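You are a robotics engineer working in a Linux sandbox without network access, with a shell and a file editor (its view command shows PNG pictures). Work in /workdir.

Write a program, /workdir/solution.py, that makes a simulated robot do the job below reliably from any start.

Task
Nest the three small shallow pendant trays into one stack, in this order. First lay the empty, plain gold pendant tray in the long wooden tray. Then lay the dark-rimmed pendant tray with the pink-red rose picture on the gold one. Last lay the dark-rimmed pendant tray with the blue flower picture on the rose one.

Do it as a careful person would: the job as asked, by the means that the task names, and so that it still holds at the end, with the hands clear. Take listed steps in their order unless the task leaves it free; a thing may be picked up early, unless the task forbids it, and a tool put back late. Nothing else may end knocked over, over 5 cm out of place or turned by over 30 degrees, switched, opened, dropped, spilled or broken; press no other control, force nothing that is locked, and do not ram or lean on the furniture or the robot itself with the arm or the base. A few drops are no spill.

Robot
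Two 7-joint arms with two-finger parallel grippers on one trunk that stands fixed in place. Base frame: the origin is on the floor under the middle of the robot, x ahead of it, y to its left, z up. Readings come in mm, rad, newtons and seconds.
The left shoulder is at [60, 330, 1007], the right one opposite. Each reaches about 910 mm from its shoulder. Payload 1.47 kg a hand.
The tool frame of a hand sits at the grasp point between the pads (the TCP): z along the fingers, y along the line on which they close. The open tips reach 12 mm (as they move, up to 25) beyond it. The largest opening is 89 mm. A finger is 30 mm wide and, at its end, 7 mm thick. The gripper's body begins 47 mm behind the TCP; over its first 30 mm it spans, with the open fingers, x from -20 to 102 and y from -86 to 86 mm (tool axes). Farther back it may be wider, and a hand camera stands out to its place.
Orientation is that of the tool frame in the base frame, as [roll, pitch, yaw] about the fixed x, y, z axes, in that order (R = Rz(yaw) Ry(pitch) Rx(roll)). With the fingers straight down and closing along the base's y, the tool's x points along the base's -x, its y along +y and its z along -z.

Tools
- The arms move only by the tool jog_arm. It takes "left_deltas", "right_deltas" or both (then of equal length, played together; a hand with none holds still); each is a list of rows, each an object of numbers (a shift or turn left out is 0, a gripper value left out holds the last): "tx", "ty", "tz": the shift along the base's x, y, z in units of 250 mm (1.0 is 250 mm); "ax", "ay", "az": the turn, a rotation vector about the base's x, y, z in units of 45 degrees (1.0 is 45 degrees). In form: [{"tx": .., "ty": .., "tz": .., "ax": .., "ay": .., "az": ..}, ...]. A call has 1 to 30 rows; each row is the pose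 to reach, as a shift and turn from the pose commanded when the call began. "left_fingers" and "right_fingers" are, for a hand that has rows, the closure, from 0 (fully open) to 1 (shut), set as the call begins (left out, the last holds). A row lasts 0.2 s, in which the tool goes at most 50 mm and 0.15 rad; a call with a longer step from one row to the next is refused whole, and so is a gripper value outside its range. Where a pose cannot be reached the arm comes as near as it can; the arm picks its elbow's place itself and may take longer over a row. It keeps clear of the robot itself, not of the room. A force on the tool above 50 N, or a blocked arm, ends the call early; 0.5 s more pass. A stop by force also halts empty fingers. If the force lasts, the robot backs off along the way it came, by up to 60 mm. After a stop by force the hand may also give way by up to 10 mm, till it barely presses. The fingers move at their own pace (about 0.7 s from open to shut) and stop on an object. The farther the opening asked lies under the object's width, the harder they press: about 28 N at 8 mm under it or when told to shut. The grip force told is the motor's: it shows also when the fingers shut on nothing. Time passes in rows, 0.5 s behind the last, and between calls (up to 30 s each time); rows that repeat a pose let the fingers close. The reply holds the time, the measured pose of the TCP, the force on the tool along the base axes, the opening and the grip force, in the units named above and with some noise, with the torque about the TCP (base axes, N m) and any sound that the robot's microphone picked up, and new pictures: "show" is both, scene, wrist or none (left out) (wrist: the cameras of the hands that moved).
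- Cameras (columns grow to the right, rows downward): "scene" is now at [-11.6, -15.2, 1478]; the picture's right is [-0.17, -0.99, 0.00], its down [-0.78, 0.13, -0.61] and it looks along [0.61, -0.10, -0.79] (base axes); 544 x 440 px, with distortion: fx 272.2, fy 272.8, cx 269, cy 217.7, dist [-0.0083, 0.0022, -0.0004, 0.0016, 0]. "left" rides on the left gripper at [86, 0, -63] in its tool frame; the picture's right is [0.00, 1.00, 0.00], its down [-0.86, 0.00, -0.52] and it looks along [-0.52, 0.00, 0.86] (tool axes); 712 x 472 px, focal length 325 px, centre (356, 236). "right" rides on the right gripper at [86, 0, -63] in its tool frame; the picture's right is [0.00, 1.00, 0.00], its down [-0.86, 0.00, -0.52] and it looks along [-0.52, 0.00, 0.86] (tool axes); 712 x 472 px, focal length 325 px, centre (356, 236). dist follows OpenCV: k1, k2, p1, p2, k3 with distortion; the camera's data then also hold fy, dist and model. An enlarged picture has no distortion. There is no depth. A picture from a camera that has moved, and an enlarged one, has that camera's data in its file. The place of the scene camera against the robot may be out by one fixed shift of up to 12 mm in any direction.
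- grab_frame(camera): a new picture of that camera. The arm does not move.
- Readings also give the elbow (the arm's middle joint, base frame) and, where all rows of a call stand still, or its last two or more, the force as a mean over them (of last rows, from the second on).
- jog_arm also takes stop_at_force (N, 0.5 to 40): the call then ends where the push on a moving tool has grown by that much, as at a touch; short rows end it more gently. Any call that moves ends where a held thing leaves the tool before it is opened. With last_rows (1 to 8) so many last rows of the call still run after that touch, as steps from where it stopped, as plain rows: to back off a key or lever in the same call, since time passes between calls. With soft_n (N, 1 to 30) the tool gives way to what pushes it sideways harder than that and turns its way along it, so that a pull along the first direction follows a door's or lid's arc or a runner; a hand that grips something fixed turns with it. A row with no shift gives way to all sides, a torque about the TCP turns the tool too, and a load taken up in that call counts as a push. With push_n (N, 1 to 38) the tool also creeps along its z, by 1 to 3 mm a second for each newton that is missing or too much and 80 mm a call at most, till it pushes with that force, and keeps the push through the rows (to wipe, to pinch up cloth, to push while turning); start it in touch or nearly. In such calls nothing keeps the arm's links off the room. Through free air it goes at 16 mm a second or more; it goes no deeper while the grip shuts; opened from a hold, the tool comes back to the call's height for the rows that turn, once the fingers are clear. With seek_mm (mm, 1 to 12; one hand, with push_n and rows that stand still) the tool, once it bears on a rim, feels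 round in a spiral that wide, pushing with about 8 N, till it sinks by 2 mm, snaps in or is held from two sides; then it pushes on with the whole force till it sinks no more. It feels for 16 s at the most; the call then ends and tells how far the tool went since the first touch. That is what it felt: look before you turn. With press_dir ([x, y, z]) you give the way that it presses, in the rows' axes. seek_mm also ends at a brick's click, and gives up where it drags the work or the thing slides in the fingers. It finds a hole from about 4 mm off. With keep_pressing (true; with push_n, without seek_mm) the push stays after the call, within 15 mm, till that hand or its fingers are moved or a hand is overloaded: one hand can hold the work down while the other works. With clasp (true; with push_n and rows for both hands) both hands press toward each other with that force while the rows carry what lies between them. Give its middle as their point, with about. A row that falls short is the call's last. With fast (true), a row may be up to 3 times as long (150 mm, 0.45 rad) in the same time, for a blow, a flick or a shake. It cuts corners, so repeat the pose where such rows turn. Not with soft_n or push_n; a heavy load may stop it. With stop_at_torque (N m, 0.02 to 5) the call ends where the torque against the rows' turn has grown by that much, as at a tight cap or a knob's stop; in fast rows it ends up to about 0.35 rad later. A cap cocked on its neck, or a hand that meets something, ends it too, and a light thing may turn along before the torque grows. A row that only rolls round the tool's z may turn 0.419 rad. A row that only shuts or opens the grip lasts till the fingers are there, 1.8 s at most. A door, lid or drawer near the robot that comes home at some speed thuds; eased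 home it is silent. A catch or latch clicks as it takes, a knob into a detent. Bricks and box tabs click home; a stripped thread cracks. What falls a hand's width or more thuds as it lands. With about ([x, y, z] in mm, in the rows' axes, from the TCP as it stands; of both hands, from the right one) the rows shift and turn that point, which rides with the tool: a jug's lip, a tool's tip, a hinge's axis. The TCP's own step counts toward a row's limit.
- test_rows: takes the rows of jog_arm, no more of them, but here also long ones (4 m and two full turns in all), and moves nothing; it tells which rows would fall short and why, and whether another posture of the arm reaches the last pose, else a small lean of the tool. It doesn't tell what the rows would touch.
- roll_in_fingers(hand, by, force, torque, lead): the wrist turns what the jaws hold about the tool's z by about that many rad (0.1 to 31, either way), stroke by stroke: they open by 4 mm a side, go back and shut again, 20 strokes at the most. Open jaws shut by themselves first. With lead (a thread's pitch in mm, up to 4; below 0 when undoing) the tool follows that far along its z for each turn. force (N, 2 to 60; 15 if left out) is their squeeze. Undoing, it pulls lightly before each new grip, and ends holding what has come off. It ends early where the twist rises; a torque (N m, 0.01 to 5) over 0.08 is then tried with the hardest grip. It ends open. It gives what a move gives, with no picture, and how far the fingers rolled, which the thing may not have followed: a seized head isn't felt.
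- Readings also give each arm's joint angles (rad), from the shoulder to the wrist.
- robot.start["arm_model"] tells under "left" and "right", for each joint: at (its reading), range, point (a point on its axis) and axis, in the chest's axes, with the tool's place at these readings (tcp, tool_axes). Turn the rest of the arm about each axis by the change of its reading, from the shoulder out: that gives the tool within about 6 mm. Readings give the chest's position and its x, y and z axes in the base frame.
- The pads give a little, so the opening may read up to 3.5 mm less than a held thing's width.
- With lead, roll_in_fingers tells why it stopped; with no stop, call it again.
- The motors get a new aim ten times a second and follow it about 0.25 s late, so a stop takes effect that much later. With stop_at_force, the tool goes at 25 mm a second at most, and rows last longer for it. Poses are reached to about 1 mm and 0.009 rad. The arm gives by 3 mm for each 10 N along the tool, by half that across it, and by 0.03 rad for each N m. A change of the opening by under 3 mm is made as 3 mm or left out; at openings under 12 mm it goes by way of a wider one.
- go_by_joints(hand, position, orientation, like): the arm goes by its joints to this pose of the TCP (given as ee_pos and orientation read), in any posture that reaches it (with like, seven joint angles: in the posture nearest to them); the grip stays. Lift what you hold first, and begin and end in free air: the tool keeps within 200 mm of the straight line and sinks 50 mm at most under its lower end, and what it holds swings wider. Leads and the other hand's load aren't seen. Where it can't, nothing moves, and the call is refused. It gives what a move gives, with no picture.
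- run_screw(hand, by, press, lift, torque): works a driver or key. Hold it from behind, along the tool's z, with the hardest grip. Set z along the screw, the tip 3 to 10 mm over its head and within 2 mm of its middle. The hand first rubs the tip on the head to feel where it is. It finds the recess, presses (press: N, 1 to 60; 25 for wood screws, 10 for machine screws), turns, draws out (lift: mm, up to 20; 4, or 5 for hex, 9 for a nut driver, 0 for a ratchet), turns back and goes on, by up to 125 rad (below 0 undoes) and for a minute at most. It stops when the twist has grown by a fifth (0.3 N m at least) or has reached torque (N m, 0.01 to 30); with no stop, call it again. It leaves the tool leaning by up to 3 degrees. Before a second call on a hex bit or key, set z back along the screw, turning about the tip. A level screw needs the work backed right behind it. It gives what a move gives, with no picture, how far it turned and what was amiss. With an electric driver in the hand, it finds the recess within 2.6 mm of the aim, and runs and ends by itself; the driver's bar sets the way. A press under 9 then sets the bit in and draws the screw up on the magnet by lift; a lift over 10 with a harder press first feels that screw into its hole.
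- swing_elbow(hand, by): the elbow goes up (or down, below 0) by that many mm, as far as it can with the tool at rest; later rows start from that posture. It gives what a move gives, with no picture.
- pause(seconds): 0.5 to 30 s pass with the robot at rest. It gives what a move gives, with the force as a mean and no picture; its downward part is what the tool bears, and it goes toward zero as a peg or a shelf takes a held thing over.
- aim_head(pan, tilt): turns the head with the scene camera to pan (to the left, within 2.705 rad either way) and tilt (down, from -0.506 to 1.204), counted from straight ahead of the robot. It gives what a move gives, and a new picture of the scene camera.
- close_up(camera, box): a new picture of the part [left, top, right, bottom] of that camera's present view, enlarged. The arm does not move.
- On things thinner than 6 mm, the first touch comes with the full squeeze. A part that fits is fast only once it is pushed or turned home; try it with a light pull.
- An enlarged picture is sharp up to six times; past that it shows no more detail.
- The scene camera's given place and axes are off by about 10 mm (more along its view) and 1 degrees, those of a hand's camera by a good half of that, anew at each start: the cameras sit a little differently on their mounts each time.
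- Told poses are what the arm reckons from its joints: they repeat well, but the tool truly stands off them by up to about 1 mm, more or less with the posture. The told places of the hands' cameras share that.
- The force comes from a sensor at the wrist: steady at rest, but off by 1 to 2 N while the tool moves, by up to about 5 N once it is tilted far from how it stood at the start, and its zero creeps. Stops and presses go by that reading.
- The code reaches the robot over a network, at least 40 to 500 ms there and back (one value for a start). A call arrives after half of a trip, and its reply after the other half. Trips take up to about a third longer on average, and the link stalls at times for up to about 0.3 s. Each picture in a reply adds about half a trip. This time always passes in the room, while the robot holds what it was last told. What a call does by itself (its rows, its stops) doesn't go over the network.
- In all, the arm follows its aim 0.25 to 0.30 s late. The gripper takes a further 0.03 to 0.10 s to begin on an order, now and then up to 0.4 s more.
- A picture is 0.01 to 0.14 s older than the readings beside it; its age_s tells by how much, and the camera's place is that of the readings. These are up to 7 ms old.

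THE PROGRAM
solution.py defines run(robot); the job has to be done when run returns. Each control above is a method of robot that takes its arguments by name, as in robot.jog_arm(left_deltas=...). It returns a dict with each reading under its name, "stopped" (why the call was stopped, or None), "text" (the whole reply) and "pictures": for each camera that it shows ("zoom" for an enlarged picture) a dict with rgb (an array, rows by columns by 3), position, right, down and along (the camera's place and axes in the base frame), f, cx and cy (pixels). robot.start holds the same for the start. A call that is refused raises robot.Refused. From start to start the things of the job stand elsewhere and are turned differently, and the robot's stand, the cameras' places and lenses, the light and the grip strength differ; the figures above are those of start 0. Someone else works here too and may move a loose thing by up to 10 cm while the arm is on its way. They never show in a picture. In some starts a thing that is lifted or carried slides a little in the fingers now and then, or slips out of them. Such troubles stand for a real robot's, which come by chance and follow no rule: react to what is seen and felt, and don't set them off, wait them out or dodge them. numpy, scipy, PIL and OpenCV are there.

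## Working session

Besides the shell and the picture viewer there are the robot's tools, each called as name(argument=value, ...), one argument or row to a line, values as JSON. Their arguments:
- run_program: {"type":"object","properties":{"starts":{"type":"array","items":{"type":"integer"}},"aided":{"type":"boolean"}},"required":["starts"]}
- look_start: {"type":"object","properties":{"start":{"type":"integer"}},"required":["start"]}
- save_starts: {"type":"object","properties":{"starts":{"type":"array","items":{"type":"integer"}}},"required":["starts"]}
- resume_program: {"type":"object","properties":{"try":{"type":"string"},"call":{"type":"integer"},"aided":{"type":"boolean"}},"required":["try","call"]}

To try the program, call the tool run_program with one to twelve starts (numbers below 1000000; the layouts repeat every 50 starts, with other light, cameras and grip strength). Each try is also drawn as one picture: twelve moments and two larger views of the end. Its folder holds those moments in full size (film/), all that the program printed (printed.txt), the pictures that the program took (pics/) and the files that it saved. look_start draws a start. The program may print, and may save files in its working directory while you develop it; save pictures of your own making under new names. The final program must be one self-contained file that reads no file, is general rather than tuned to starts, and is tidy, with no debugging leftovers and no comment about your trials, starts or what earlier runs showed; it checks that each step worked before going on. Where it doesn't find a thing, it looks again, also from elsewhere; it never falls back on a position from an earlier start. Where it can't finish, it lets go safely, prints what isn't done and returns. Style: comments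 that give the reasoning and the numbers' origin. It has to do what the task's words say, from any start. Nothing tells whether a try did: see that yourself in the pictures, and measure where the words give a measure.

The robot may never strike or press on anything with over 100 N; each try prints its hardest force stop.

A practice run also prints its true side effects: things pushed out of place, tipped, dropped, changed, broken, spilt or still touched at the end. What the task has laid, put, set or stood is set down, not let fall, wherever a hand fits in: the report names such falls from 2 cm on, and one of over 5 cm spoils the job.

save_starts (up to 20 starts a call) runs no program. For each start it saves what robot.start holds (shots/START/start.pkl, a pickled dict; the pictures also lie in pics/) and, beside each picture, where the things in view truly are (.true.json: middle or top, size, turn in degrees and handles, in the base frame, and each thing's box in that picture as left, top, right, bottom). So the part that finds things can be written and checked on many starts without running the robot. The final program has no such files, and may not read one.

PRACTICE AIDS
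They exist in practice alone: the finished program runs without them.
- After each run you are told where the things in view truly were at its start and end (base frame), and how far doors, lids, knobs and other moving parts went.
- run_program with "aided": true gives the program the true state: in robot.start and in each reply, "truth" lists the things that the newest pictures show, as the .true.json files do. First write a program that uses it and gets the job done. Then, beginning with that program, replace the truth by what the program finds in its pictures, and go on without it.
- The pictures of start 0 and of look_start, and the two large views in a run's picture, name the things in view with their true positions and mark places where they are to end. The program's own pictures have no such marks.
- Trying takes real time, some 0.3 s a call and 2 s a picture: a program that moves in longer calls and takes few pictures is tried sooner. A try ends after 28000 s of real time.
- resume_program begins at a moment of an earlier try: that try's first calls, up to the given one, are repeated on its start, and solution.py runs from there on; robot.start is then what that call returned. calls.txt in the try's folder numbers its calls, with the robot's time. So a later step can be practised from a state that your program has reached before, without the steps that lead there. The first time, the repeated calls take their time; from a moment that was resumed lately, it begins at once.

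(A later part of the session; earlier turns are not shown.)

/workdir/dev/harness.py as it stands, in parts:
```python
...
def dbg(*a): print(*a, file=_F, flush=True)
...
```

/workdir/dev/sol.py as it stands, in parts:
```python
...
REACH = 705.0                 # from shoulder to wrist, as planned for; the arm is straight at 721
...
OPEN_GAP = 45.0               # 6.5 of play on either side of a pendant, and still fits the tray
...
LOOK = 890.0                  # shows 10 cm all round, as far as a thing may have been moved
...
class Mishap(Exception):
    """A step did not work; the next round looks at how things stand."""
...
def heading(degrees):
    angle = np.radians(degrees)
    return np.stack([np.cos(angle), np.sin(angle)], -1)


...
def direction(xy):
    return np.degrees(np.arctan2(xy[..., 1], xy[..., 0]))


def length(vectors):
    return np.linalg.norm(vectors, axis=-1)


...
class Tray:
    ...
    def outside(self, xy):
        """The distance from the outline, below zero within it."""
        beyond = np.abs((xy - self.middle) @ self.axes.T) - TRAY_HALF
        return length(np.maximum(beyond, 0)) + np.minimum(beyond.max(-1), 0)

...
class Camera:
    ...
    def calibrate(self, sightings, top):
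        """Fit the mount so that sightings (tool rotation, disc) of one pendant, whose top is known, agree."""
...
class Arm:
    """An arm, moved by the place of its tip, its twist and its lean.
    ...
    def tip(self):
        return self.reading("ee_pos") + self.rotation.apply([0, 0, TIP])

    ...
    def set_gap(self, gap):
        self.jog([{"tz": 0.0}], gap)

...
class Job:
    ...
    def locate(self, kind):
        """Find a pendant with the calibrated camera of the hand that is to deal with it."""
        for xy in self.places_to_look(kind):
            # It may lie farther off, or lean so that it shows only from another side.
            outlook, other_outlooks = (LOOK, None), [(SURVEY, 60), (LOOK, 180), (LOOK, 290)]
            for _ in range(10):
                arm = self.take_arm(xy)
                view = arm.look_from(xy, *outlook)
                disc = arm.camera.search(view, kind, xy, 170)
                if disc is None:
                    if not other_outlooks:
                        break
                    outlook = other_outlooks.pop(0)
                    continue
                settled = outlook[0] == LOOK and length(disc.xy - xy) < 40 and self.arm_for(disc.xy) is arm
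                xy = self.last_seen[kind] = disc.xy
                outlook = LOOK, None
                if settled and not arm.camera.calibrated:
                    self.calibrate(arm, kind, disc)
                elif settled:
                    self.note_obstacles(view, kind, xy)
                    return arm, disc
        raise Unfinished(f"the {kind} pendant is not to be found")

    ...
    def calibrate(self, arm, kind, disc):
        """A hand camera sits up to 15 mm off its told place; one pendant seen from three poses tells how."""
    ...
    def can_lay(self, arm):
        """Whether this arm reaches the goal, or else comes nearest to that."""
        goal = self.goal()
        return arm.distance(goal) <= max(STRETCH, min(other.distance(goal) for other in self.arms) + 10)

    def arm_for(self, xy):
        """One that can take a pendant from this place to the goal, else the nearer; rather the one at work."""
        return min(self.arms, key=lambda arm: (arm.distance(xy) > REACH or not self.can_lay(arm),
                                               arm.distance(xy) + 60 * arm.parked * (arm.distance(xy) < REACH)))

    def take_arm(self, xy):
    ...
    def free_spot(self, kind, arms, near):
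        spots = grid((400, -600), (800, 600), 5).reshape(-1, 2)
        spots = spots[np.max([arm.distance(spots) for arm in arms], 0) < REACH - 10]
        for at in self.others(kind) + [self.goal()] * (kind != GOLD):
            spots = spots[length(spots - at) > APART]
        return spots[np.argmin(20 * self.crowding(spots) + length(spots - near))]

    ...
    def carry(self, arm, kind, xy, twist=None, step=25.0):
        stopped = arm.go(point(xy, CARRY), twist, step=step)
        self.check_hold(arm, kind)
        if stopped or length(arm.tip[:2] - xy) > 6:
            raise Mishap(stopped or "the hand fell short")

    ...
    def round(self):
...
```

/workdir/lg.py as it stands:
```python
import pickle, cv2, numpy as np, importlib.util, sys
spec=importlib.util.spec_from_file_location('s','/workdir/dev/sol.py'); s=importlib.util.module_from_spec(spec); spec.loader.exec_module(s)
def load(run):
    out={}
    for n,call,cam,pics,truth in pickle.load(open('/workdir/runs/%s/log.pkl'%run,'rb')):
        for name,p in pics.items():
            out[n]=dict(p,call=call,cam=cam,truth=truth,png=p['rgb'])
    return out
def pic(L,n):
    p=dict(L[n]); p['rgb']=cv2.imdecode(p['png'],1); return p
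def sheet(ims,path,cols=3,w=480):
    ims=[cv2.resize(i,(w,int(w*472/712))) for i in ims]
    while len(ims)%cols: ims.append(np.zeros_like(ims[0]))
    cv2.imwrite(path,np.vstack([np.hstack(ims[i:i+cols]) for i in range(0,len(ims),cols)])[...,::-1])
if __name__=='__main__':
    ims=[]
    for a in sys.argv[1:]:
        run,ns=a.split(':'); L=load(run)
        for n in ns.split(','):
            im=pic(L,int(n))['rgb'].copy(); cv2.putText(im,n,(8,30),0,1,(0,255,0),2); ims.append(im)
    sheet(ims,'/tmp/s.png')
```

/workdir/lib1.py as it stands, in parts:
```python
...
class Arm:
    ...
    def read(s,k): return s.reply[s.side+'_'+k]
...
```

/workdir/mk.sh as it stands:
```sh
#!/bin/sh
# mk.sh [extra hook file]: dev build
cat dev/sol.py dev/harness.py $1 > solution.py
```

run_program(
  starts=[20,21,22,23,24,25,26,27,28,29,30,31],
)

```text
start 20: the program ran to its end; ended at 650 s after 397 calls; force stops 0; side effects: none; picture: runs/031_start20/film.png
truly, at the start (base frame, mm): empty pendant tray middle [677.0, -106.0, 761.0], turned 136.0 degrees; work tray top [779.0, -18.0, 764.0], turned -89.0 degrees; rose pendant middle [595.0, 65.0, 761.0], turned -58.0 degrees; bluebell pendant middle [829.0, -192.0, 761.0], turned -176.0 degrees; wooden work tray middle [779.0, -18.0, 767.0], turned -89.0 degrees; flat glue brush middle [908.0, -285.0, 764.0], turned 73.0 degrees
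truly, at the end (base frame, mm): empty pendant tray middle [786.0, 7.0, 765.0], turned 176.0 degrees; work tray top [779.0, -18.0, 764.0], turned -89.0 degrees; rose pendant middle [787.0, 14.0, 768.0], turned 2.0 degrees; bluebell pendant middle [613.0, -112.0, 761.0], turned -166.0 degrees
truly, parts that move: punch drawer slides from 0 (shut) to 135 (open) mm: 0 at the start, 0 to 0 on the way, 0 at the end; punch lever turns from -18 (shut) to 8 (open) degrees: -18 at the start, -18 to -18 on the way, -18 at the end; punch ram slides from -18 (shut) to 8 (open) mm: -17.6 at the start, -17.6 to -17.6 on the way, -17.6 at the end; heat tool switch slides from 0 (shut) to 10 (open) mm: 0 at the start, 0 to 0 on the way, 0 at the end
Looking again: the gold pendant is not where it was seen
Looking again: the blue flower pendant is not in the fingers
Looking again: the blue flower pendant is not in the fingers
Not finished: the blue flower pendant is not to be found. Still to be laid: blue flower.

start 21: the program ran to its end; ended at 186 s after 146 calls; force stops 0; side effects: none; picture: runs/031_start21/film.png
truly, at the start (base frame, mm): empty pendant tray middle [708.0, -245.0, 761.0], turned 102.0 degrees; work tray top [640.0, 46.0, 764.0], turned -31.0 degrees; rose pendant middle [551.0, 382.0, 761.0], turned -101.0 degrees; bluebell pendant middle [648.0, -113.0, 761.0], turned -65.0 degrees; wooden work tray middle [640.0, 46.0, 767.0], turned -31.0 degrees
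truly, at the end (base frame, mm): empty pendant tray middle [669.0, 34.0, 765.0], turned -147.0 degrees; work tray top [640.0, 46.0, 764.0], turned -31.0 degrees; rose pendant middle [670.0, 35.0, 768.0], turned -128.0 degrees; bluebell pendant middle [665.0, 40.0, 771.0], turned 41.0 degrees; kraft price tag middle [802.0, 760.0, 760.0], turned -90.0 degrees
truly, parts that move: heat tool switch slides from 0 (shut) to 10 (open) mm: 0 at the start, 0 to 0 on the way, 0 at the end; punch drawer slides from 0 (shut) to 135 (open) mm: 0 at the start, 0 to 0 on the way, 0 at the end; punch lever turns from -18 (shut) to 8 (open) degrees: -18 at the start, -18 to -18 on the way, -18 at the end; punch ram slides from -18 (shut) to 8 (open) mm: -17.6 at the start, -17.6 to -17.6 on the way, -17.6 at the end
Looking again: the gold pendant is not where it was seen
The three pendant trays are nested in the wooden tray.

start 22: the program ran to its end; ended at 629 s after 343 calls; force stops 0; side effects: none; picture: runs/031_start22/film.png
truly, at the start (base frame, mm): empty pendant tray middle [540.0, -190.0, 761.0], turned 14.0 degrees; work tray top [649.0, 235.0, 764.0], turned -171.0 degrees; rose pendant middle [597.0, 422.0, 761.0], turned 105.0 degrees; wooden work tray middle [649.0, 235.0, 767.0], turned -171.0 degrees; flat glue brush middle [858.0, -285.0, 764.0], turned 73.0 degrees; navy backing disc middle [862.0, -91.0, 761.0], turned -90.0 degrees
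truly, at the end (base frame, mm): empty pendant tray middle [646.0, 237.0, 765.0], turned 72.0 degrees; work tray top [649.0, 235.0, 764.0], turned -171.0 degrees; rose pendant middle [646.0, 236.0, 768.0], turned 86.0 degrees; bluebell pendant middle [652.0, 238.0, 771.0], turned -67.0 degrees; kraft price tag middle [802.0, 710.0, 760.0], turned -90.0 degrees
truly, parts that move: punch drawer slides from 0 (shut) to 135 (open) mm: 0 at the start, 0 to 0 on the way, 0 at the end; punch lever turns from -18 (shut) to 8 (open) degrees: -18 at the start, -18 to -18 on the way, -18 at the end; punch ram slides from -18 (shut) to 8 (open) mm: -17.6 at the start, -17.6 to -17.6 on the way, -17.6 at the end; heat tool switch slides from 0 (shut) to 10 (open) mm: 0 at the start, 0 to 0 on the way, 0 at the end
The three pendant trays are nested in the wooden tray.

start 23: the program ran to its end; ended at 340 s after 216 calls; force stops 0; side effects: none; picture: runs/031_start23/film.png
truly, at the start (base frame, mm): empty pendant tray middle [618.0, -385.0, 761.0], turned -87.0 degrees; work tray top [721.0, 168.0, 764.0], turned -106.0 degrees; rose pendant middle [558.0, 404.0, 761.0], turned 24.0 degrees; bluebell pendant middle [636.0, -116.0, 761.0], turned 87.0 degrees; wooden work tray middle [721.0, 168.0, 767.0], turned -106.0 degrees
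truly, at the end (base frame, mm): empty pendant tray middle [722.0, 172.0, 765.0], turned -30.0 degrees; work tray top [721.0, 168.0, 764.0], turned -106.0 degrees; rose pendant middle [722.0, 173.0, 768.0], turned -23.0 degrees; bluebell pendant middle [717.0, 165.0, 771.0], turned 130.0 degrees; kraft price tag middle [802.0, 710.0, 760.0], turned -90.0 degrees
truly, parts that move: heat tool switch slides from 0 (shut) to 10 (open) mm: 0 at the start, 0 to 0 on the way, 0 at the end; punch lever turns from -18 (shut) to 8 (open) degrees: -18 at the start, -18 to -18 on the way, -18 at the end; punch ram slides from -18 (shut) to 8 (open) mm: -17.6 at the start, -17.6 to -17.6 on the way, -17.6 at the end; punch drawer slides from 0 (shut) to 135 (open) mm: 0 at the start, 0 to 0 on the way, 0 at the end
Looking again: the gold pendant is not in the fingers
Looking again: the rose pendant is not where it was seen
Looking again: the blue flower pendant is not in the fingers
The three pendant trays are nested in the wooden tray.

start 24: the program ran to its end; ended at 155 s after 128 calls; force stops 0; side effects: none; picture: runs/031_start24/film.png
truly, at the start (base frame, mm): empty pendant tray middle [493.0, -372.0, 761.0], turned 97.0 degrees; work tray top [646.0, 44.0, 764.0], turned -59.0 degrees; rose pendant middle [490.0, 253.0, 761.0], turned -27.0 degrees; bluebell pendant middle [559.0, -347.0, 761.0], turned -74.0 degrees; wooden work tray middle [646.0, 44.0, 767.0], turned -59.0 degrees; flat glue brush middle [808.0, -285.0, 764.0], turned 73.0 degrees; ochre-inked charm middle [811.0, 47.0, 764.0], turned -52.0 degrees
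truly, at the end (base frame, mm): empty pendant tray middle [648.0, 38.0, 765.0], turned -166.0 degrees; work tray top [646.0, 44.0, 764.0], turned -59.0 degrees; rose pendant middle [647.0, 45.0, 768.0], turned 8.0 degrees; bluebell pendant middle [647.0, 44.0, 771.0], turned 15.0 degrees; kraft price tag middle [752.0, 710.0, 760.0], turned -90.0 degrees; kraft price tag middle [755.0, 795.0, 760.0], turned -90.0 degrees; heat tool switch middle [830.0, -555.0, 814.0], slid to 0.0 (shut 0.0, open 10.0); plywood round middle [810.0, 590.0, 761.0], turned -50.0 degrees
truly, parts that move: heat tool switch slides from 0 (shut) to 10 (open) mm: 0 at the start, 0 to 0 on the way, 0 at the end; punch drawer slides from 0 (shut) to 135 (open) mm: 0 at the start, 0 to 0 on the way, 0 at the end; punch lever turns from -18 (shut) to 8 (open) degrees: -18 at the start, -18 to -18 on the way, -18 at the end; punch ram slides from -18 (shut) to 8 (open) mm: -17.6 at the start, -17.6 to -17.6 on the way, -17.6 at the end
The three pendant trays are nested in the wooden tray.

start 25: the program ran to its end; ended at 218 s after 158 calls; force stops 0; side effects: none; picture: runs/031_start25/film.png
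truly, at the start (base frame, mm): empty pendant tray middle [628.0, -27.0, 761.0], turned 64.0 degrees; work tray top [703.0, 343.0, 764.0], turned -99.0 degrees; rose pendant middle [593.0, 486.0, 761.0], turned -76.0 degrees; bluebell pendant middle [643.0, -253.0, 761.0], turned -102.0 degrees; wooden work tray middle [703.0, 343.0, 767.0], turned -99.0 degrees
truly, at the end (base frame, mm): empty pendant tray middle [717.0, 368.0, 765.0], turned 148.0 degrees; work tray top [703.0, 343.0, 764.0], turned -99.0 degrees; rose pendant middle [720.0, 367.0, 768.0], turned -174.0 degrees; bluebell pendant middle [721.0, 374.0, 771.0], turned -11.0 degrees
truly, parts that move: punch lever turns from -18 (shut) to 8 (open) degrees: -18 at the start, -18 to -18 on the way, -18 at the end; punch drawer slides from 0 (shut) to 135 (open) mm: 0 at the start, 0 to 0 on the way, 0 at the end; punch ram slides from -18 (shut) to 8 (open) mm: -17.6 at the start, -17.6 to -17.6 on the way, -17.6 at the end
Looking again: the gold pendant is not where it was seen
The three pendant trays are nested in the wooden tray.

start 26: the program ran to its end; ended at 172 s after 130 calls; force stops 0; side effects: none; picture: runs/031_start26/film.png
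truly, at the start (base frame, mm): empty pendant tray middle [656.0, -338.0, 761.0], turned -119.0 degrees; work tray top [627.0, -18.0, 764.0], turned 1.0 degrees; rose pendant middle [636.0, 182.0, 761.0], turned 147.0 degrees; bluebell pendant middle [659.0, -454.0, 761.0], turned -174.0 degrees; wooden work tray middle [627.0, -18.0, 767.0], turned 1.0 degrees
truly, at the end (base frame, mm): empty pendant tray middle [630.0, -17.0, 765.0], turned -90.0 degrees; work tray top [627.0, -18.0, 764.0], turned 1.0 degrees; rose pendant middle [623.0, -19.0, 768.0], turned 109.0 degrees; bluebell pendant middle [632.0, -17.0, 771.0], turned -80.0 degrees; kraft price tag middle [802.0, 710.0, 760.0], turned -90.0 degrees
truly, parts that move: heat tool switch slides from 0 (shut) to 10 (open) mm: 0 at the start, 0 to 0 on the way, 0 at the end; punch drawer slides from 0 (shut) to 135 (open) mm: 0 at the start, 0 to 0 on the way, 0 at the end; punch lever turns from -18 (shut) to 8 (open) degrees: -18 at the start, -18 to -18 on the way, -18 at the end; punch ram slides from -18 (shut) to 8 (open) mm: -17.6 at the start, -17.6 to -17.6 on the way, -17.6 at the end
The three pendant trays are nested in the wooden tray.

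start 27: the program ran to its end; ended at 184 s after 148 calls; force stops 0; side effects: none; picture: runs/031_start27/film.png
truly, at the start (base frame, mm): empty pendant tray middle [670.0, -55.0, 761.0], turned -79.0 degrees; work tray top [704.0, 183.0, 764.0], turned -91.0 degrees; rose pendant middle [576.0, 141.0, 761.0], turned -84.0 degrees; bluebell pendant middle [653.0, -250.0, 761.0], turned -44.0 degrees; wooden work tray middle [704.0, 183.0, 767.0], turned -91.0 degrees; navy backing disc middle [862.0, -91.0, 761.0], turned -90.0 degrees; flat glue brush middle [858.0, -285.0, 764.0], turned 73.0 degrees
truly, at the end (base frame, mm): empty pendant tray middle [705.0, 190.0, 765.0], turned -20.0 degrees; work tray top [704.0, 183.0, 764.0], turned -91.0 degrees; rose pendant middle [705.0, 189.0, 768.0], turned -22.0 degrees; bluebell pendant middle [704.0, 190.0, 771.0], turned -9.0 degrees; kraft price tag middle [802.0, 710.0, 760.0], turned -90.0 degrees
truly, parts that move: punch lever turns from -18 (shut) to 8 (open) degrees: -18 at the start, -18 to -18 on the way, -18 at the end; punch ram slides from -18 (shut) to 8 (open) mm: -17.6 at the start, -17.6 to -17.6 on the way, -17.6 at the end; punch drawer slides from 0 (shut) to 135 (open) mm: 0 at the start, 0 to 0 on the way, 0 at the end; heat tool switch slides from 0 (shut) to 10 (open) mm: 0 at the start, 0 to 0 on the way, 0 at the end
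The three pendant trays are nested in the wooden tray.

start 28: the program ran to its end; ended at 333 s after 171 calls; force stops 0; side effects: none; picture: runs/031_start28/film.png
truly, at the start (base frame, mm): empty pendant tray middle [596.0, -191.0, 761.0], turned -7.0 degrees; work tray top [664.0, 196.0, 764.0], turned -148.0 degrees; rose pendant middle [651.0, 386.0, 761.0], turned -72.0 degrees; bluebell pendant middle [685.0, -127.0, 761.0], turned 103.0 degrees; wooden work tray middle [664.0, 196.0, 767.0], turned -148.0 degrees
truly, at the end (base frame, mm): empty pendant tray middle [666.0, 199.0, 765.0], turned -65.0 degrees; work tray top [664.0, 196.0, 764.0], turned -148.0 degrees; rose pendant middle [666.0, 198.0, 768.0], turned -75.0 degrees; bluebell pendant middle [659.0, 194.0, 771.0], turned 117.0 degrees; kraft price tag middle [802.0, 710.0, 760.0], turned -90.0 degrees
truly, parts that move: punch lever turns from -18 (shut) to 8 (open) degrees: -18 at the start, -18 to -18 on the way, -18 at the end; punch drawer slides from 0 (shut) to 135 (open) mm: 0 at the start, 0 to 0 on the way, 0 at the end; punch ram slides from -18 (shut) to 8 (open) mm: -17.6 at the start, -17.6 to -17.6 on the way, -17.6 at the end
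The three pendant trays are nested in the wooden tray.

start 29: the program ran to its end; ended at 342 s after 197 calls; force stops 0; side effects: none; picture: runs/031_start29/film.png
truly, at the start (base frame, mm): empty pendant tray middle [769.0, -187.0, 761.0], turned -95.0 degrees; work tray top [668.0, 97.0, 764.0], turned -171.0 degrees; bluebell pendant middle [538.0, -372.0, 761.0], turned 67.0 degrees; wooden work tray middle [668.0, 97.0, 767.0], turned -171.0 degrees; flat glue brush middle [858.0, -235.0, 764.0], turned 73.0 degrees; felt-faced presser middle [930.0, -285.0, 792.0], turned -90.0 degrees; craft heat tool middle [880.0, -481.0, 786.0], turned -90.0 degrees; navy backing disc middle [862.0, -41.0, 761.0], turned -90.0 degrees; lid middle [975.0, -205.0, 830.0], turned -90.0 degrees; decoupage glue jar middle [975.0, -205.0, 796.0], turned -90.0 degrees; ochre-inked charm middle [861.0, 97.0, 764.0], turned -52.0 degrees
truly, at the end (base frame, mm): empty pendant tray middle [628.0, 92.0, 765.0], turned -70.0 degrees; work tray top [668.0, 97.0, 764.0], turned -171.0 degrees; rose pendant middle [619.0, 90.0, 768.0], turned 105.0 degrees; bluebell pendant middle [620.0, 93.0, 771.0], turned 74.0 degrees; kraft price tag middle [802.0, 760.0, 760.0], turned -90.0 degrees
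truly, parts that move: punch drawer slides from 0 (shut) to 135 (open) mm: 0 at the start, 0 to 0 on the way, 0 at the end; punch lever turns from -18 (shut) to 8 (open) degrees: -18 at the start, -18 to -18 on the way, -18 at the end; punch ram slides from -18 (shut) to 8 (open) mm: -17.6 at the start, -17.6 to -17.6 on the way, -17.6 at the end; heat tool switch slides from 0 (shut) to 10 (open) mm: 0 at the start, 0 to 0 on the way, 0 at the end
Looking again: the rose pendant is not in the fingers
Looking again: the blue flower pendant is not in the fingers
The three pendant trays are nested in the wooden tray.

start 30: the program ran to its end; ended at 344 s after 226 calls; force stops 0; side effects: none; picture: runs/031_start30/film.png
truly, at the start (base frame, mm): empty pendant tray middle [555.0, -414.0, 761.0], turned 81.0 degrees; work tray top [711.0, 5.0, 764.0], turned -81.0 degrees; rose pendant middle [663.0, 223.0, 761.0], turned 118.0 degrees; bluebell pendant middle [720.0, -476.0, 761.0], turned 176.0 degrees; wooden work tray middle [711.0, 5.0, 767.0], turned -81.0 degrees; flat glue brush middle [858.0, -335.0, 764.0], turned 73.0 degrees
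truly, at the end (base frame, mm): empty pendant tray middle [705.0, 52.0, 765.0], turned -168.0 degrees; work tray top [712.0, 5.0, 764.0], turned -81.0 degrees; rose pendant middle [705.0, 52.0, 768.0], turned -177.0 degrees; bluebell pendant middle [706.0, 53.0, 771.0], turned -167.0 degrees; kraft price tag middle [802.0, 660.0, 760.0], turned -90.0 degrees; kraft price tag middle [805.0, 745.0, 760.0], turned -90.0 degrees
truly, parts that move: heat tool switch slides from 0 (shut) to 10 (open) mm: 0 at the start, 0 to 0 on the way, 0 at the end; punch lever turns from -18 (shut) to 8 (open) degrees: -18 at the start, -18 to -18 on the way, -18 at the end; punch drawer slides from 0 (shut) to 135 (open) mm: 0 at the start, 0 to 0 on the way, 0 at the end; punch ram slides from -18 (shut) to 8 (open) mm: -17.6 at the start, -17.6 to -17.6 on the way, -17.6 at the end
Looking again: the rose pendant is not in the fingers
Looking again: the blue flower pendant is not in the fingers
The three pendant trays are nested in the wooden tray.

start 31: the program ran to its end; ended at 281 s after 190 calls; force stops 0; side effects: none; picture: runs/031_start31/film.png
truly, at the start (base frame, mm): empty pendant tray middle [612.0, -144.0, 761.0], turned 152.0 degrees; work tray top [689.0, 181.0, 764.0], turned -81.0 degrees; rose pendant middle [554.0, 70.0, 761.0], turned -83.0 degrees; bluebell pendant middle [679.0, -291.0, 761.0], turned -157.0 degrees; wooden work tray middle [689.0, 181.0, 767.0], turned -81.0 degrees; flat glue brush middle [858.0, -285.0, 764.0], turned 73.0 degrees; felt-faced presser middle [930.0, -335.0, 792.0], turned -90.0 degrees; navy backing disc middle [862.0, -91.0, 761.0], turned -90.0 degrees; lid middle [975.0, -255.0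, 830.0], turned -90.0 degrees
truly, at the end (base frame, mm): empty pendant tray middle [690.0, 181.0, 765.0], turned -160.0 degrees; work tray top [689.0, 181.0, 764.0], turned -81.0 degrees; rose pendant middle [690.0, 188.0, 768.0], turned -17.0 degrees; bluebell pendant middle [691.0, 181.0, 771.0], turned -146.0 degrees; kraft price tag middle [802.0, 710.0, 760.0], turned -90.0 degrees
truly, parts that move: punch lever turns from -18 (shut) to 8 (open) degrees: -18 at the start, -18 to -18 on the way, -18 at the end; punch drawer slides from 0 (shut) to 135 (open) mm: 0 at the start, 0 to 0 on the way, 0 at the end; punch ram slides from -18 (shut) to 8 (open) mm: -17.6 at the start, -17.6 to -17.6 on the way, -17.6 at the end
Looking again: the gold pendant is not in the fingers
The three pendant trays are nested in the wooden tray.
```

```bash
cd /workdir && ls runs/031_start20/pics | grep png | tr '\n' ' ' | tail -c 1500; echo; tail -5 runs/031_start20/calls.txt; ls runs/031_start20
```

```text
104_zoom.png 106_left.png 110_left.png 111_zoom.png 119_left.png 120_zoom.png 121_zoom.png 129_left.png 130_zoom.png 132_left.png 135_left.png 136_zoom.png 142_right.png 143_zoom.png 145_right.png 149_right.png 150_zoom.png 159_right.png 160_zoom.png 163_right.png 169_scene.png 170_zoom.png 171_zoom.png 172_zoom.png 173_zoom.png 175_right.png 179_right.png 180_zoom.png 187_right.png 188_zoom.png 191_right.png 196_right.png 197_zoom.png 211_left.png 212_zoom.png 218_right.png 219_zoom.png 225_left.png 226_zoom.png 231_right.png 232_zoom.png 238_left.png 239_zoom.png 245_right.png 246_zoom.png 251_left.png 252_zoom.png 258_right.png 259_zoom.png 264_left.png 265_zoom.png 271_right.png 272_zoom.png 276_scene.png 277_zoom.png 278_zoom.png 279_zoom.png 280_zoom.png 282_right.png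 283_zoom.png 288_left.png 289_zoom.png 295_right.png 296_zoom.png 302_left.png 303_zoom.png 308_right.png 309_zoom.png 315_left.png 316_zoom.png 321_right.png 322_zoom.png 328_left.png 329_zoom.png 334_right.png 335_zoom.png 340_left.png 341_zoom.png 344_left.png 346_left.png 348_left.png 350_left.png 352_left.png 355_left.png 358_left.png 360_left.png 366_right.png 367_zoom.png 373_left.png 374_zoom.png 379_right.png 380_zoom.png 385_left.png 386_zoom.png 392_right.png 393_zoom.png 398_left.png 399_zoom.png 404_right.png 405_zoom.png 411_left.png 412_zoom.png 417_right.png 418_zoom.png 423_left.png 424_zoom.png 430_right.png 431_zoom.png 433_right.png 434_zoom.png 436_right.png 438_right.png 439_zoom.png 
393 638.3 s close_up
394 639.3 s jog_arm
395 644.2 s jog_arm
396 649.1 s jog_arm
397 650.3 s go_by_joints
calls.txt
film
film.png
pics
printed.txt
solution.py
```

View /workdir/runs/031_start20/film.png

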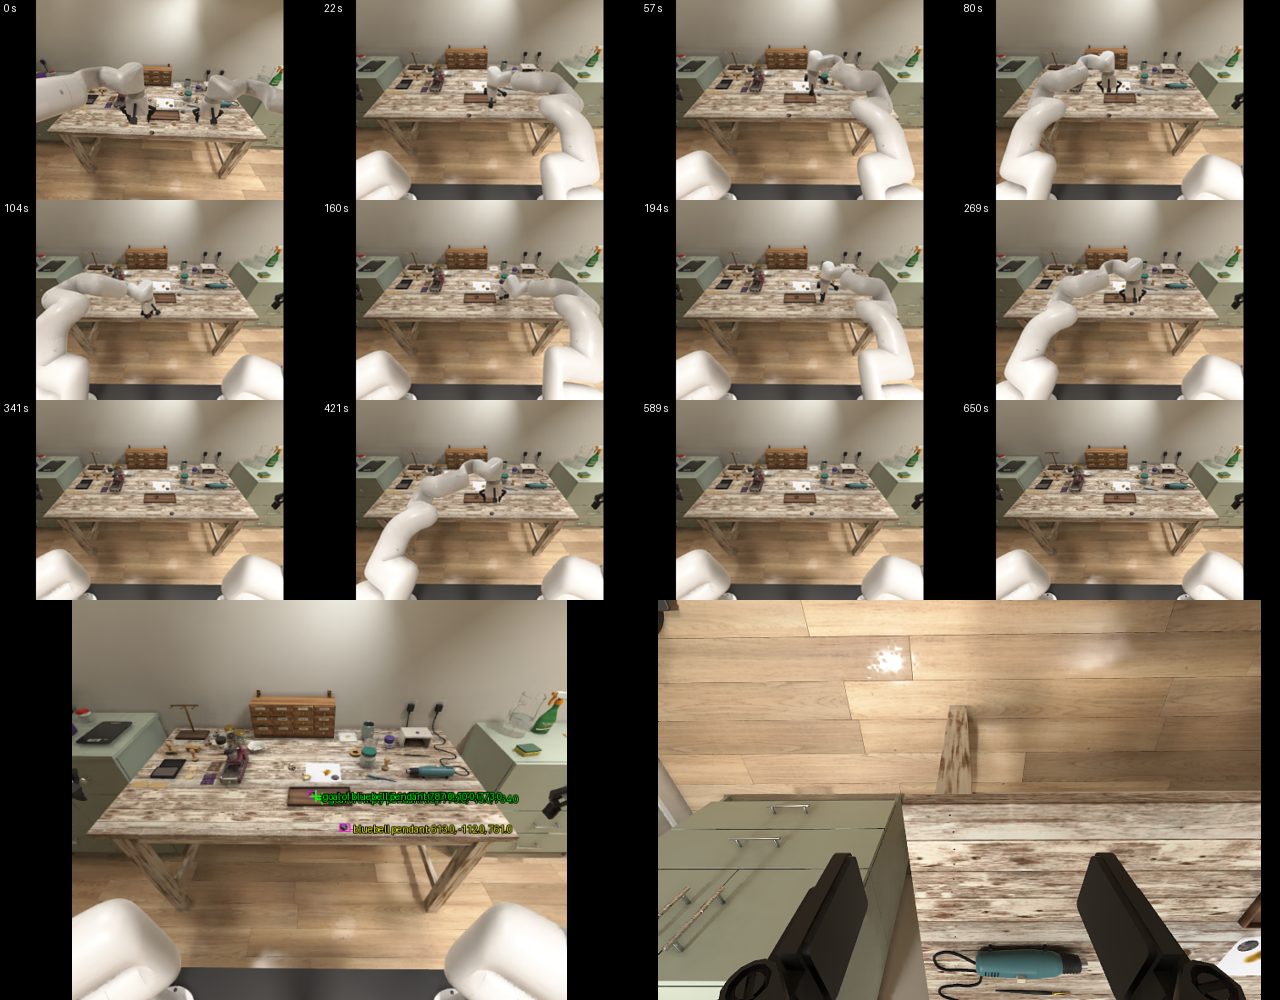

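```bash
cd /workdir && for r in 031_start22 031_start28 031_start29; do ls runs/$r/pics | grep png | grep -v zoom | sed 's/^[0-9]*_\(.\).*/\1/' | tr -d '\n'; echo; done; python - <<'E'
import numpy as np
for n,p,a in (('22 gold',(540,-190),14),('20 blue',(613,-112),-166)):
    a=np.radians(a+90); c=np.array(p)-4*np.array([np.cos(a),np.sin(a)])
    print(n,[np.hypot(*(c-(60,y))).round(1) for y in(330,-330)])
E
```

```text
lrssrlrlrlrlrlsrlrlrlrlrlllllllllrrrrrrrrrrrrrrlllllllllllllllllrrrlllllll
lrssrrrrrrrlllllllllllllllllrrrlllllll
lrssrrrrrrrlllllllllllllllllllllllllrrrrrrrlll
22 gold [np.float64(711.2), np.float64(499.9)]
20 blue [np.float64(704.8), np.float64(595.0)]
```

```bash
cd /workdir && cp dev/sol.py dev/sol_v6.py && python - <<'E'
p='dev/sol.py'; s=open(p).read()
def rep(a,b):
    global s
    assert s.count(a)==1,(s.count(a),a)
    s=s.replace(a,b)
rep('''                settled = outlook[0] == LOOK and length(disc.xy - xy) < 40 and self.arm_for(disc.xy) is arm
                xy = self.last_seen[kind] = disc.xy
                outlook = LOOK, None
                if settled and not arm.camera.calibrated:
                    self.calibrate(arm, kind, disc)
                elif settled:
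''','''                close = outlook[0] == LOOK and length(disc.xy - xy) < 40
                xy = self.last_seen[kind] = disc.xy
                outlook = LOOK, None
                if close and not arm.camera.calibrated:
                    self.calibrate(arm, kind, disc)
                elif close and self.arm_for(xy) is arm:
''')
rep('''        return min(self.arms, key=lambda arm: (arm.distance(xy) > REACH or not self.can_lay(arm),
                                               arm.distance(xy) + 60 * arm.parked * (arm.distance(xy) < REACH)))
''','''        def drawbacks(arm):
            # The hand cameras differ by up to 3: a lead of 10 keeps them from passing a pendant to and fro.
            distance = arm.distance(xy) + (5 if arm.parked else -5)
            return distance > REACH or not self.can_lay(arm), distance + 50 * (arm.parked and distance < REACH)

        return min(self.arms, key=drawbacks)
''')
rep('''for arm in arms], 0) < REACH - 10]''','''for arm in arms], 0) < REACH - 15]''')
open(p,'w').write(s)
E
cat > /tmp/pp.py <<'E'
# ping-pong check of arm_for: each arm sees the pendant up to 3 mm off
import sys; sys.path.insert(0,'/workdir')
from lg import s; import numpy as np
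class A:
    distance=s.Arm.distance
    def __init__(q,y): q.shoulder=np.array([60.,y,1007]); q.parked=True
rng=np.random.default_rng(0); bad=0; ex=[]
for k in range(60000):
    j=s.Job.__new__(s.Job); j.arms=[A(330),A(-330)]
    g=rng.uniform((520,-300),(820,400)); j.goal=lambda g=g:g
    xy=rng.uniform((480,-500),(850,500)); err=rng.uniform(-2.1,2.1,(2,2)); i=rng.integers(2)
    for n in range(6):
        j.arms[i].parked=False; j.arms[1-i].parked=True
        i2=j.arms.index(j.arm_for(xy+err[i]))
        if i2==i: break
        i=i2
    else: bad+=1; ex.append((g.round(),xy.round(),[a.distance(xy).round() for a in j.arms],[j.can_lay(a) for a in j.arms]))
print(bad); [print(e) for e in ex[:8]]
E
python /tmp/pp.py
```

```text
0
```

```bash
cd /workdir && ./mk.sh
```

```text
(no output)
```

run_program(
  starts=[20,22,70,72,120,79,80,75],
  aided=true,
)

```text
start 20: the program ran to its end; ended at 251 s after 167 calls; force stops 0; side effects: none; picture: runs/032_start20/film.png
truly, at the start (base frame, mm): empty pendant tray middle [677.0, -106.0, 761.0], turned 136.0 degrees; work tray top [779.0, -18.0, 764.0], turned -89.0 degrees; rose pendant middle [595.0, 65.0, 761.0], turned -58.0 degrees; bluebell pendant middle [829.0, -192.0, 761.0], turned -176.0 degrees; wooden work tray middle [779.0, -18.0, 767.0], turned -89.0 degrees; flat glue brush middle [908.0, -285.0, 764.0], turned 73.0 degrees
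truly, at the end (base frame, mm): empty pendant tray middle [770.0, -96.0, 765.0], turned 160.0 degrees; work tray top [779.0, -18.0, 764.0], turned -89.0 degrees; rose pendant middle [771.0, -97.0, 768.0], turned 172.0 degrees; bluebell pendant middle [768.0, -95.0, 771.0], turned 145.0 degrees
The three pendant trays are nested in the wooden tray.

start 22: the program ran to its end; ended at 322 s after 188 calls; force stops 0; side effects: none; picture: runs/032_start22/film.png
truly, at the start (base frame, mm): empty pendant tray middle [540.0, -190.0, 761.0], turned 14.0 degrees; work tray top [649.0, 235.0, 764.0], turned -171.0 degrees; rose pendant middle [597.0, 422.0, 761.0], turned 105.0 degrees; wooden work tray middle [649.0, 235.0, 767.0], turned -171.0 degrees; flat glue brush middle [858.0, -285.0, 764.0], turned 73.0 degrees; navy backing disc middle [862.0, -91.0, 761.0], turned -90.0 degrees
truly, at the end (base frame, mm): empty pendant tray middle [645.0, 237.0, 765.0], turned 71.0 degrees; work tray top [649.0, 235.0, 764.0], turned -171.0 degrees; rose pendant middle [645.0, 236.0, 768.0], turned 86.0 degrees; bluebell pendant middle [652.0, 236.0, 771.0], turned -67.0 degrees; kraft price tag middle [802.0, 710.0, 760.0], turned -90.0 degrees
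truly, parts that move: punch lever turns from -18 (shut) to 8 (open) degrees: -18 at the start, -18 to -18 on the way, -18 at the end; punch drawer slides from 0 (shut) to 135 (open) mm: 0 at the start, 0 to 0 on the way, 0 at the end; punch ram slides from -18 (shut) to 8 (open) mm: -17.6 at the start, -17.6 to -17.6 on the way, -17.6 at the end; heat tool switch slides from 0 (shut) to 10 (open) mm: 0 at the start, 0 to 0 on the way, 0 at the end
Looking again: the gold pendant is not in the fingers
The three pendant trays are nested in the wooden tray.

start 70: the program ran to its end; ended at 246 s after 157 calls; force stops 0; side effects: none; picture: runs/032_start70/film.png
truly, at the start (base frame, mm): empty pendant tray middle [677.0, -106.0, 761.0], turned 136.0 degrees; work tray top [779.0, -18.0, 764.0], turned -89.0 degrees; rose pendant middle [595.0, 65.0, 761.0], turned -58.0 degrees; bluebell pendant middle [829.0, -192.0, 761.0], turned -176.0 degrees
truly, at the end (base frame, mm): empty pendant tray middle [769.0, -97.0, 765.0], turned 161.0 degrees; work tray top [779.0, -18.0, 764.0], turned -89.0 degrees; rose pendant middle [771.0, -96.0, 768.0], turned 178.0 degrees; bluebell pendant middle [771.0, -87.0, 771.0], turned -11.0 degrees
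truly, parts that move: heat tool switch slides from 0 (shut) to 10 (open) mm: 0 at the start, 0 to 0 on the way, 0 at the end
Looking again: the gold pendant is not in the fingers
The three pendant trays are nested in the wooden tray.

start 72: the program ran to its end; ended at 339 s after 226 calls; force stops 0; side effects: none; picture: runs/032_start72/film.png
truly, at the start (base frame, mm): empty pendant tray middle [540.0, -190.0, 761.0], turned 14.0 degrees; work tray top [649.0, 235.0, 764.0], turned -170.0 degrees; rose pendant middle [597.0, 422.0, 761.0], turned 105.0 degrees; bluebell pendant middle [726.0, -387.0, 761.0], turned -67.0 degrees; wooden work tray middle [649.0, 235.0, 767.0], turned -170.0 degrees
truly, at the end (base frame, mm): empty pendant tray middle [644.0, 238.0, 765.0], turned 71.0 degrees; work tray top [649.0, 235.0, 764.0], turned -171.0 degrees; rose pendant middle [645.0, 236.0, 768.0], turned 87.0 degrees; bluebell pendant middle [652.0, 235.0, 771.0], turned -84.0 degrees; kraft price tag middle [802.0, 710.0, 760.0], turned -90.0 degrees
truly, parts that move: punch lever turns from -18 (shut) to 8 (open) degrees: -18 at the start, -18 to -18 on the way, -18 at the end; punch drawer slides from 0 (shut) to 135 (open) mm: 0 at the start, 0 to 0 on the way, 0 at the end; punch ram slides from -18 (shut) to 8 (open) mm: -17.6 at the start, -17.6 to -17.6 on the way, -17.6 at the end; heat tool switch slides from 0 (shut) to 10 (open) mm: 0 at the start, 0 to 0 on the way, 0 at the end
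Looking again: the blue flower pendant is not in the fingers
The three pendant trays are nested in the wooden tray.

start 120: the program ran to its end; ended at 237 s after 141 calls; force stops 0; side effects: none; picture: runs/032_start120/film.png
truly, at the start (base frame, mm): empty pendant tray middle [677.0, -106.0, 761.0], turned 136.0 degrees; work tray top [779.0, -18.0, 764.0], turned -89.0 degrees; rose pendant middle [595.0, 65.0, 761.0], turned -58.0 degrees; bluebell pendant middle [829.0, -192.0, 761.0], turned -176.0 degrees; flat glue brush middle [908.0, -285.0, 764.0], turned 73.0 degrees; wooden work tray middle [779.0, -18.0, 767.0], turned -89.0 degrees; felt-faced presser middle [980.0, -335.0, 792.0], turned -90.0 degrees
truly, at the end (base frame, mm): empty pendant tray middle [773.0, -109.0, 765.0], turned -178.0 degrees; work tray top [779.0, -18.0, 764.0], turned -89.0 degrees; rose pendant middle [772.0, -109.0, 768.0], turned 176.0 degrees; bluebell pendant middle [770.0, -108.0, 771.0], turned 144.0 degrees
truly, parts that move: heat tool switch slides from 0 (shut) to 10 (open) mm: 0 at the start, 0 to 0 on the way, 0 at the end
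The three pendant trays are nested in the wooden tray.

start 79: the program ran to its end; ended at 232 s after 151 calls; force stops 0; side effects: none; picture: runs/032_start79/film.png
truly, at the start (base frame, mm): empty pendant tray middle [769.0, -187.0, 761.0], turned -95.0 degrees; work tray top [668.0, 97.0, 764.0], turned -171.0 degrees; rose pendant middle [778.0, 406.0, 761.0], turned 146.0 degrees; bluebell pendant middle [538.0, -372.0, 761.0], turned 67.0 degrees; wooden work tray middle [668.0, 97.0, 767.0], turned -171.0 degrees
truly, at the end (base frame, mm): empty pendant tray middle [625.0, 90.0, 765.0], turned -71.0 degrees; work tray top [668.0, 97.0, 764.0], turned -171.0 degrees; rose pendant middle [617.0, 88.0, 768.0], turned 96.0 degrees; bluebell pendant middle [617.0, 88.0, 771.0], turned 95.0 degrees; kraft price tag middle [802.0, 760.0, 760.0], turned -90.0 degrees
truly, parts that move: punch drawer slides from 0 (shut) to 135 (open) mm: 0 at the start, 0 to 0 on the way, 0 at the end; punch lever turns from -18 (shut) to 8 (open) degrees: -18 at the start, -18 to -18 on the way, -18 at the end; punch ram slides from -18 (shut) to 8 (open) mm: -17.6 at the start, -17.6 to -17.6 on the way, -17.6 at the end; heat tool switch slides from 0 (shut) to 10 (open) mm: 0 at the start, 0 to 0 on the way, 0 at the end
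The three pendant trays are nested in the wooden tray.

start 80: the program ran to its end; ended at 263 s after 191 calls; force stops 0; side effects: none; picture: runs/032_start80/film.png
truly, at the start (base frame, mm): empty pendant tray middle [555.0, -414.0, 761.0], turned 81.0 degrees; work tray top [711.0, 5.0, 764.0], turned -81.0 degrees; rose pendant middle [662.0, 223.0, 761.0], turned 118.0 degrees; bluebell pendant middle [720.0, -476.0, 761.0], turned 176.0 degrees; wooden work tray middle [711.0, 5.0, 767.0], turned -81.0 degrees
truly, at the end (base frame, mm): empty pendant tray middle [706.0, 47.0, 765.0], turned -171.0 degrees; work tray top [711.0, 5.0, 764.0], turned -81.0 degrees; rose pendant middle [706.0, 47.0, 768.0], turned -174.0 degrees; bluebell pendant middle [705.0, 47.0, 771.0], turned 180.0 degrees; kraft price tag middle [802.0, 660.0, 760.0], turned -90.0 degrees; kraft price tag middle [805.0, 745.0, 760.0], turned -90.0 degrees
truly, parts that move: heat tool switch slides from 0 (shut) to 10 (open) mm: 0 at the start, 0 to 0 on the way, 0 at the end; punch lever turns from -18 (shut) to 8 (open) degrees: -18 at the start, -18 to -18 on the way, -18 at the end; punch drawer slides from 0 (shut) to 135 (open) mm: 0 at the start, 0 to 0 on the way, 0 at the end; punch ram slides from -18 (shut) to 8 (open) mm: -17.6 at the start, -17.6 to -17.6 on the way, -17.6 at the end
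Looking again: the gold pendant is not in the fingers
The three pendant trays are nested in the wooden tray.

start 75: the program ran to its end; ended at 226 s after 155 calls; force stops 0; side effects: none; picture: runs/032_start75/film.png
truly, at the start (base frame, mm): empty pendant tray middle [628.0, -27.0, 761.0], turned 64.0 degrees; work tray top [703.0, 343.0, 764.0], turned -99.0 degrees; rose pendant middle [593.0, 486.0, 761.0], turned -76.0 degrees; bluebell pendant middle [643.0, -253.0, 761.0], turned -102.0 degrees; wooden work tray middle [703.0, 343.0, 767.0], turned -99.0 degrees
truly, at the end (base frame, mm): empty pendant tray middle [701.0, 341.0, 765.0], turned 149.0 degrees; work tray top [703.0, 343.0, 764.0], turned -99.0 degrees; rose pendant middle [705.0, 341.0, 768.0], turned -162.0 degrees; bluebell pendant middle [706.0, 348.0, 771.0], turned -31.0 degrees
truly, parts that move: punch lever turns from -18 (shut) to 8 (open) degrees: -18 at the start, -18 to -18 on the way, -18 at the end; punch drawer slides from 0 (shut) to 135 (open) mm: 0 at the start, 0 to 0 on the way, 0 at the end; punch ram slides from -18 (shut) to 8 (open) mm: -17.6 at the start, -17.6 to -17.6 on the way, -17.6 at the end
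The three pendant trays are nested in the wooden tray.
```

```bash
cd /workdir && cat > dev/hook_far.py <<'E'

# ---- dev hook: drop one of the pendants once in the last part of its way to the goal
_lay = Job.lay
_state = {}
def _lay_drop(self, arm, kind):
    if not _state:
        _state['rng'] = np.random.default_rng(int(abs(self.tray.middle[0] * 1000 + self.edge[0] * 7777)) % 100000)
        _state['kind'] = ORDER[_state['rng'].integers(3)]
    rng = _state['rng']
    if kind != _state['kind']: return _lay(self, arm, kind)
    _state['kind'] = None
    goal = self.goal()
    xy = goal + heading(rng.choice([direction(arm.tip[:2] - goal), self.tray.yaw, self.tray.yaw + 180])) * rng.uniform(0, 52)
    self.carry(arm, kind, xy)
    dbg('DROP', kind, xy.round(1), 'outside %.1f' % self.tray.outside(xy), 'to goal %.1f' % length(xy - self.goal()))
    arm.set_gap(OPEN_GAP); self.holding = None
    raise Mishap('dropped on purpose')
Job.lay = _lay_drop
E
./mk.sh dev/hook_far.py; python b2.py 032_start20 032_start70 | cut -c1-150
```

```text
===== 032_start20
 surve
 calib#22 r e 680,-101 t0 z763 e226 T779,-18,-89 pick_0 td0.6 lay low772,-90 td2.6
#40 r e 771,-91 t0 z767 e251 T779,-18,-89 laid=True
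#48 r r 592,65 t0 z763 e32 T779,-18,-89 pick_0 td0.7 lay low771,-92 td0.1
#71 r r 772,-90 t0 z770 e262 T779,-18,-89 laid=True
#79 r b 830,-186 t0 z763 e274 T779,-18,-89 slide >734,-206 td1.3
#97 r b 782,-196 t1 z763 e274 T779,-18,-89 surve slide >734,-208 td0.0
#122 r b 736,-207 t0 z763 e274 T779,-18,-89 surve pick_0 td0.4 lay low771,-90 td0.2
#156 r b 771,-90 t0 z773 e235 T779,-18,-89 oh2.2 laid=True
===== 032_start70
 surve
 calib#24 r e 679,-104 t0 z763 e226 T779,-18,-89 pick_0 td-0.3 !gold is not in fingers
#41 r e 677,-38 t0 z763 e227 T779,-18,-89 pick_0 td-0.4 lay low770,-94 td2.8
#59 r e 769,-94 t0 z767 e251 T779,-18,-89 laid=True
#67 r r 591,62 t0 z763 e32 T779,-18,-89 pick_0 td-0.2 lay low771,-92 td1.1
#90 r r 770,-93 t0 z770 e268 T779,-18,-89 laid=True
#98 r b 829,-189 t0 z763 e274 T779,-18,-89 slide >733,-205 td0.1
#113 r b 732,-206 t0 z763 e274 T779,-18,-89 surve pick_0 td-0.3 lay low770,-91 td1.1
#146 r b 770,-92 t0 z773 e79 T779,-18,-89 oh2.1 laid=True
```

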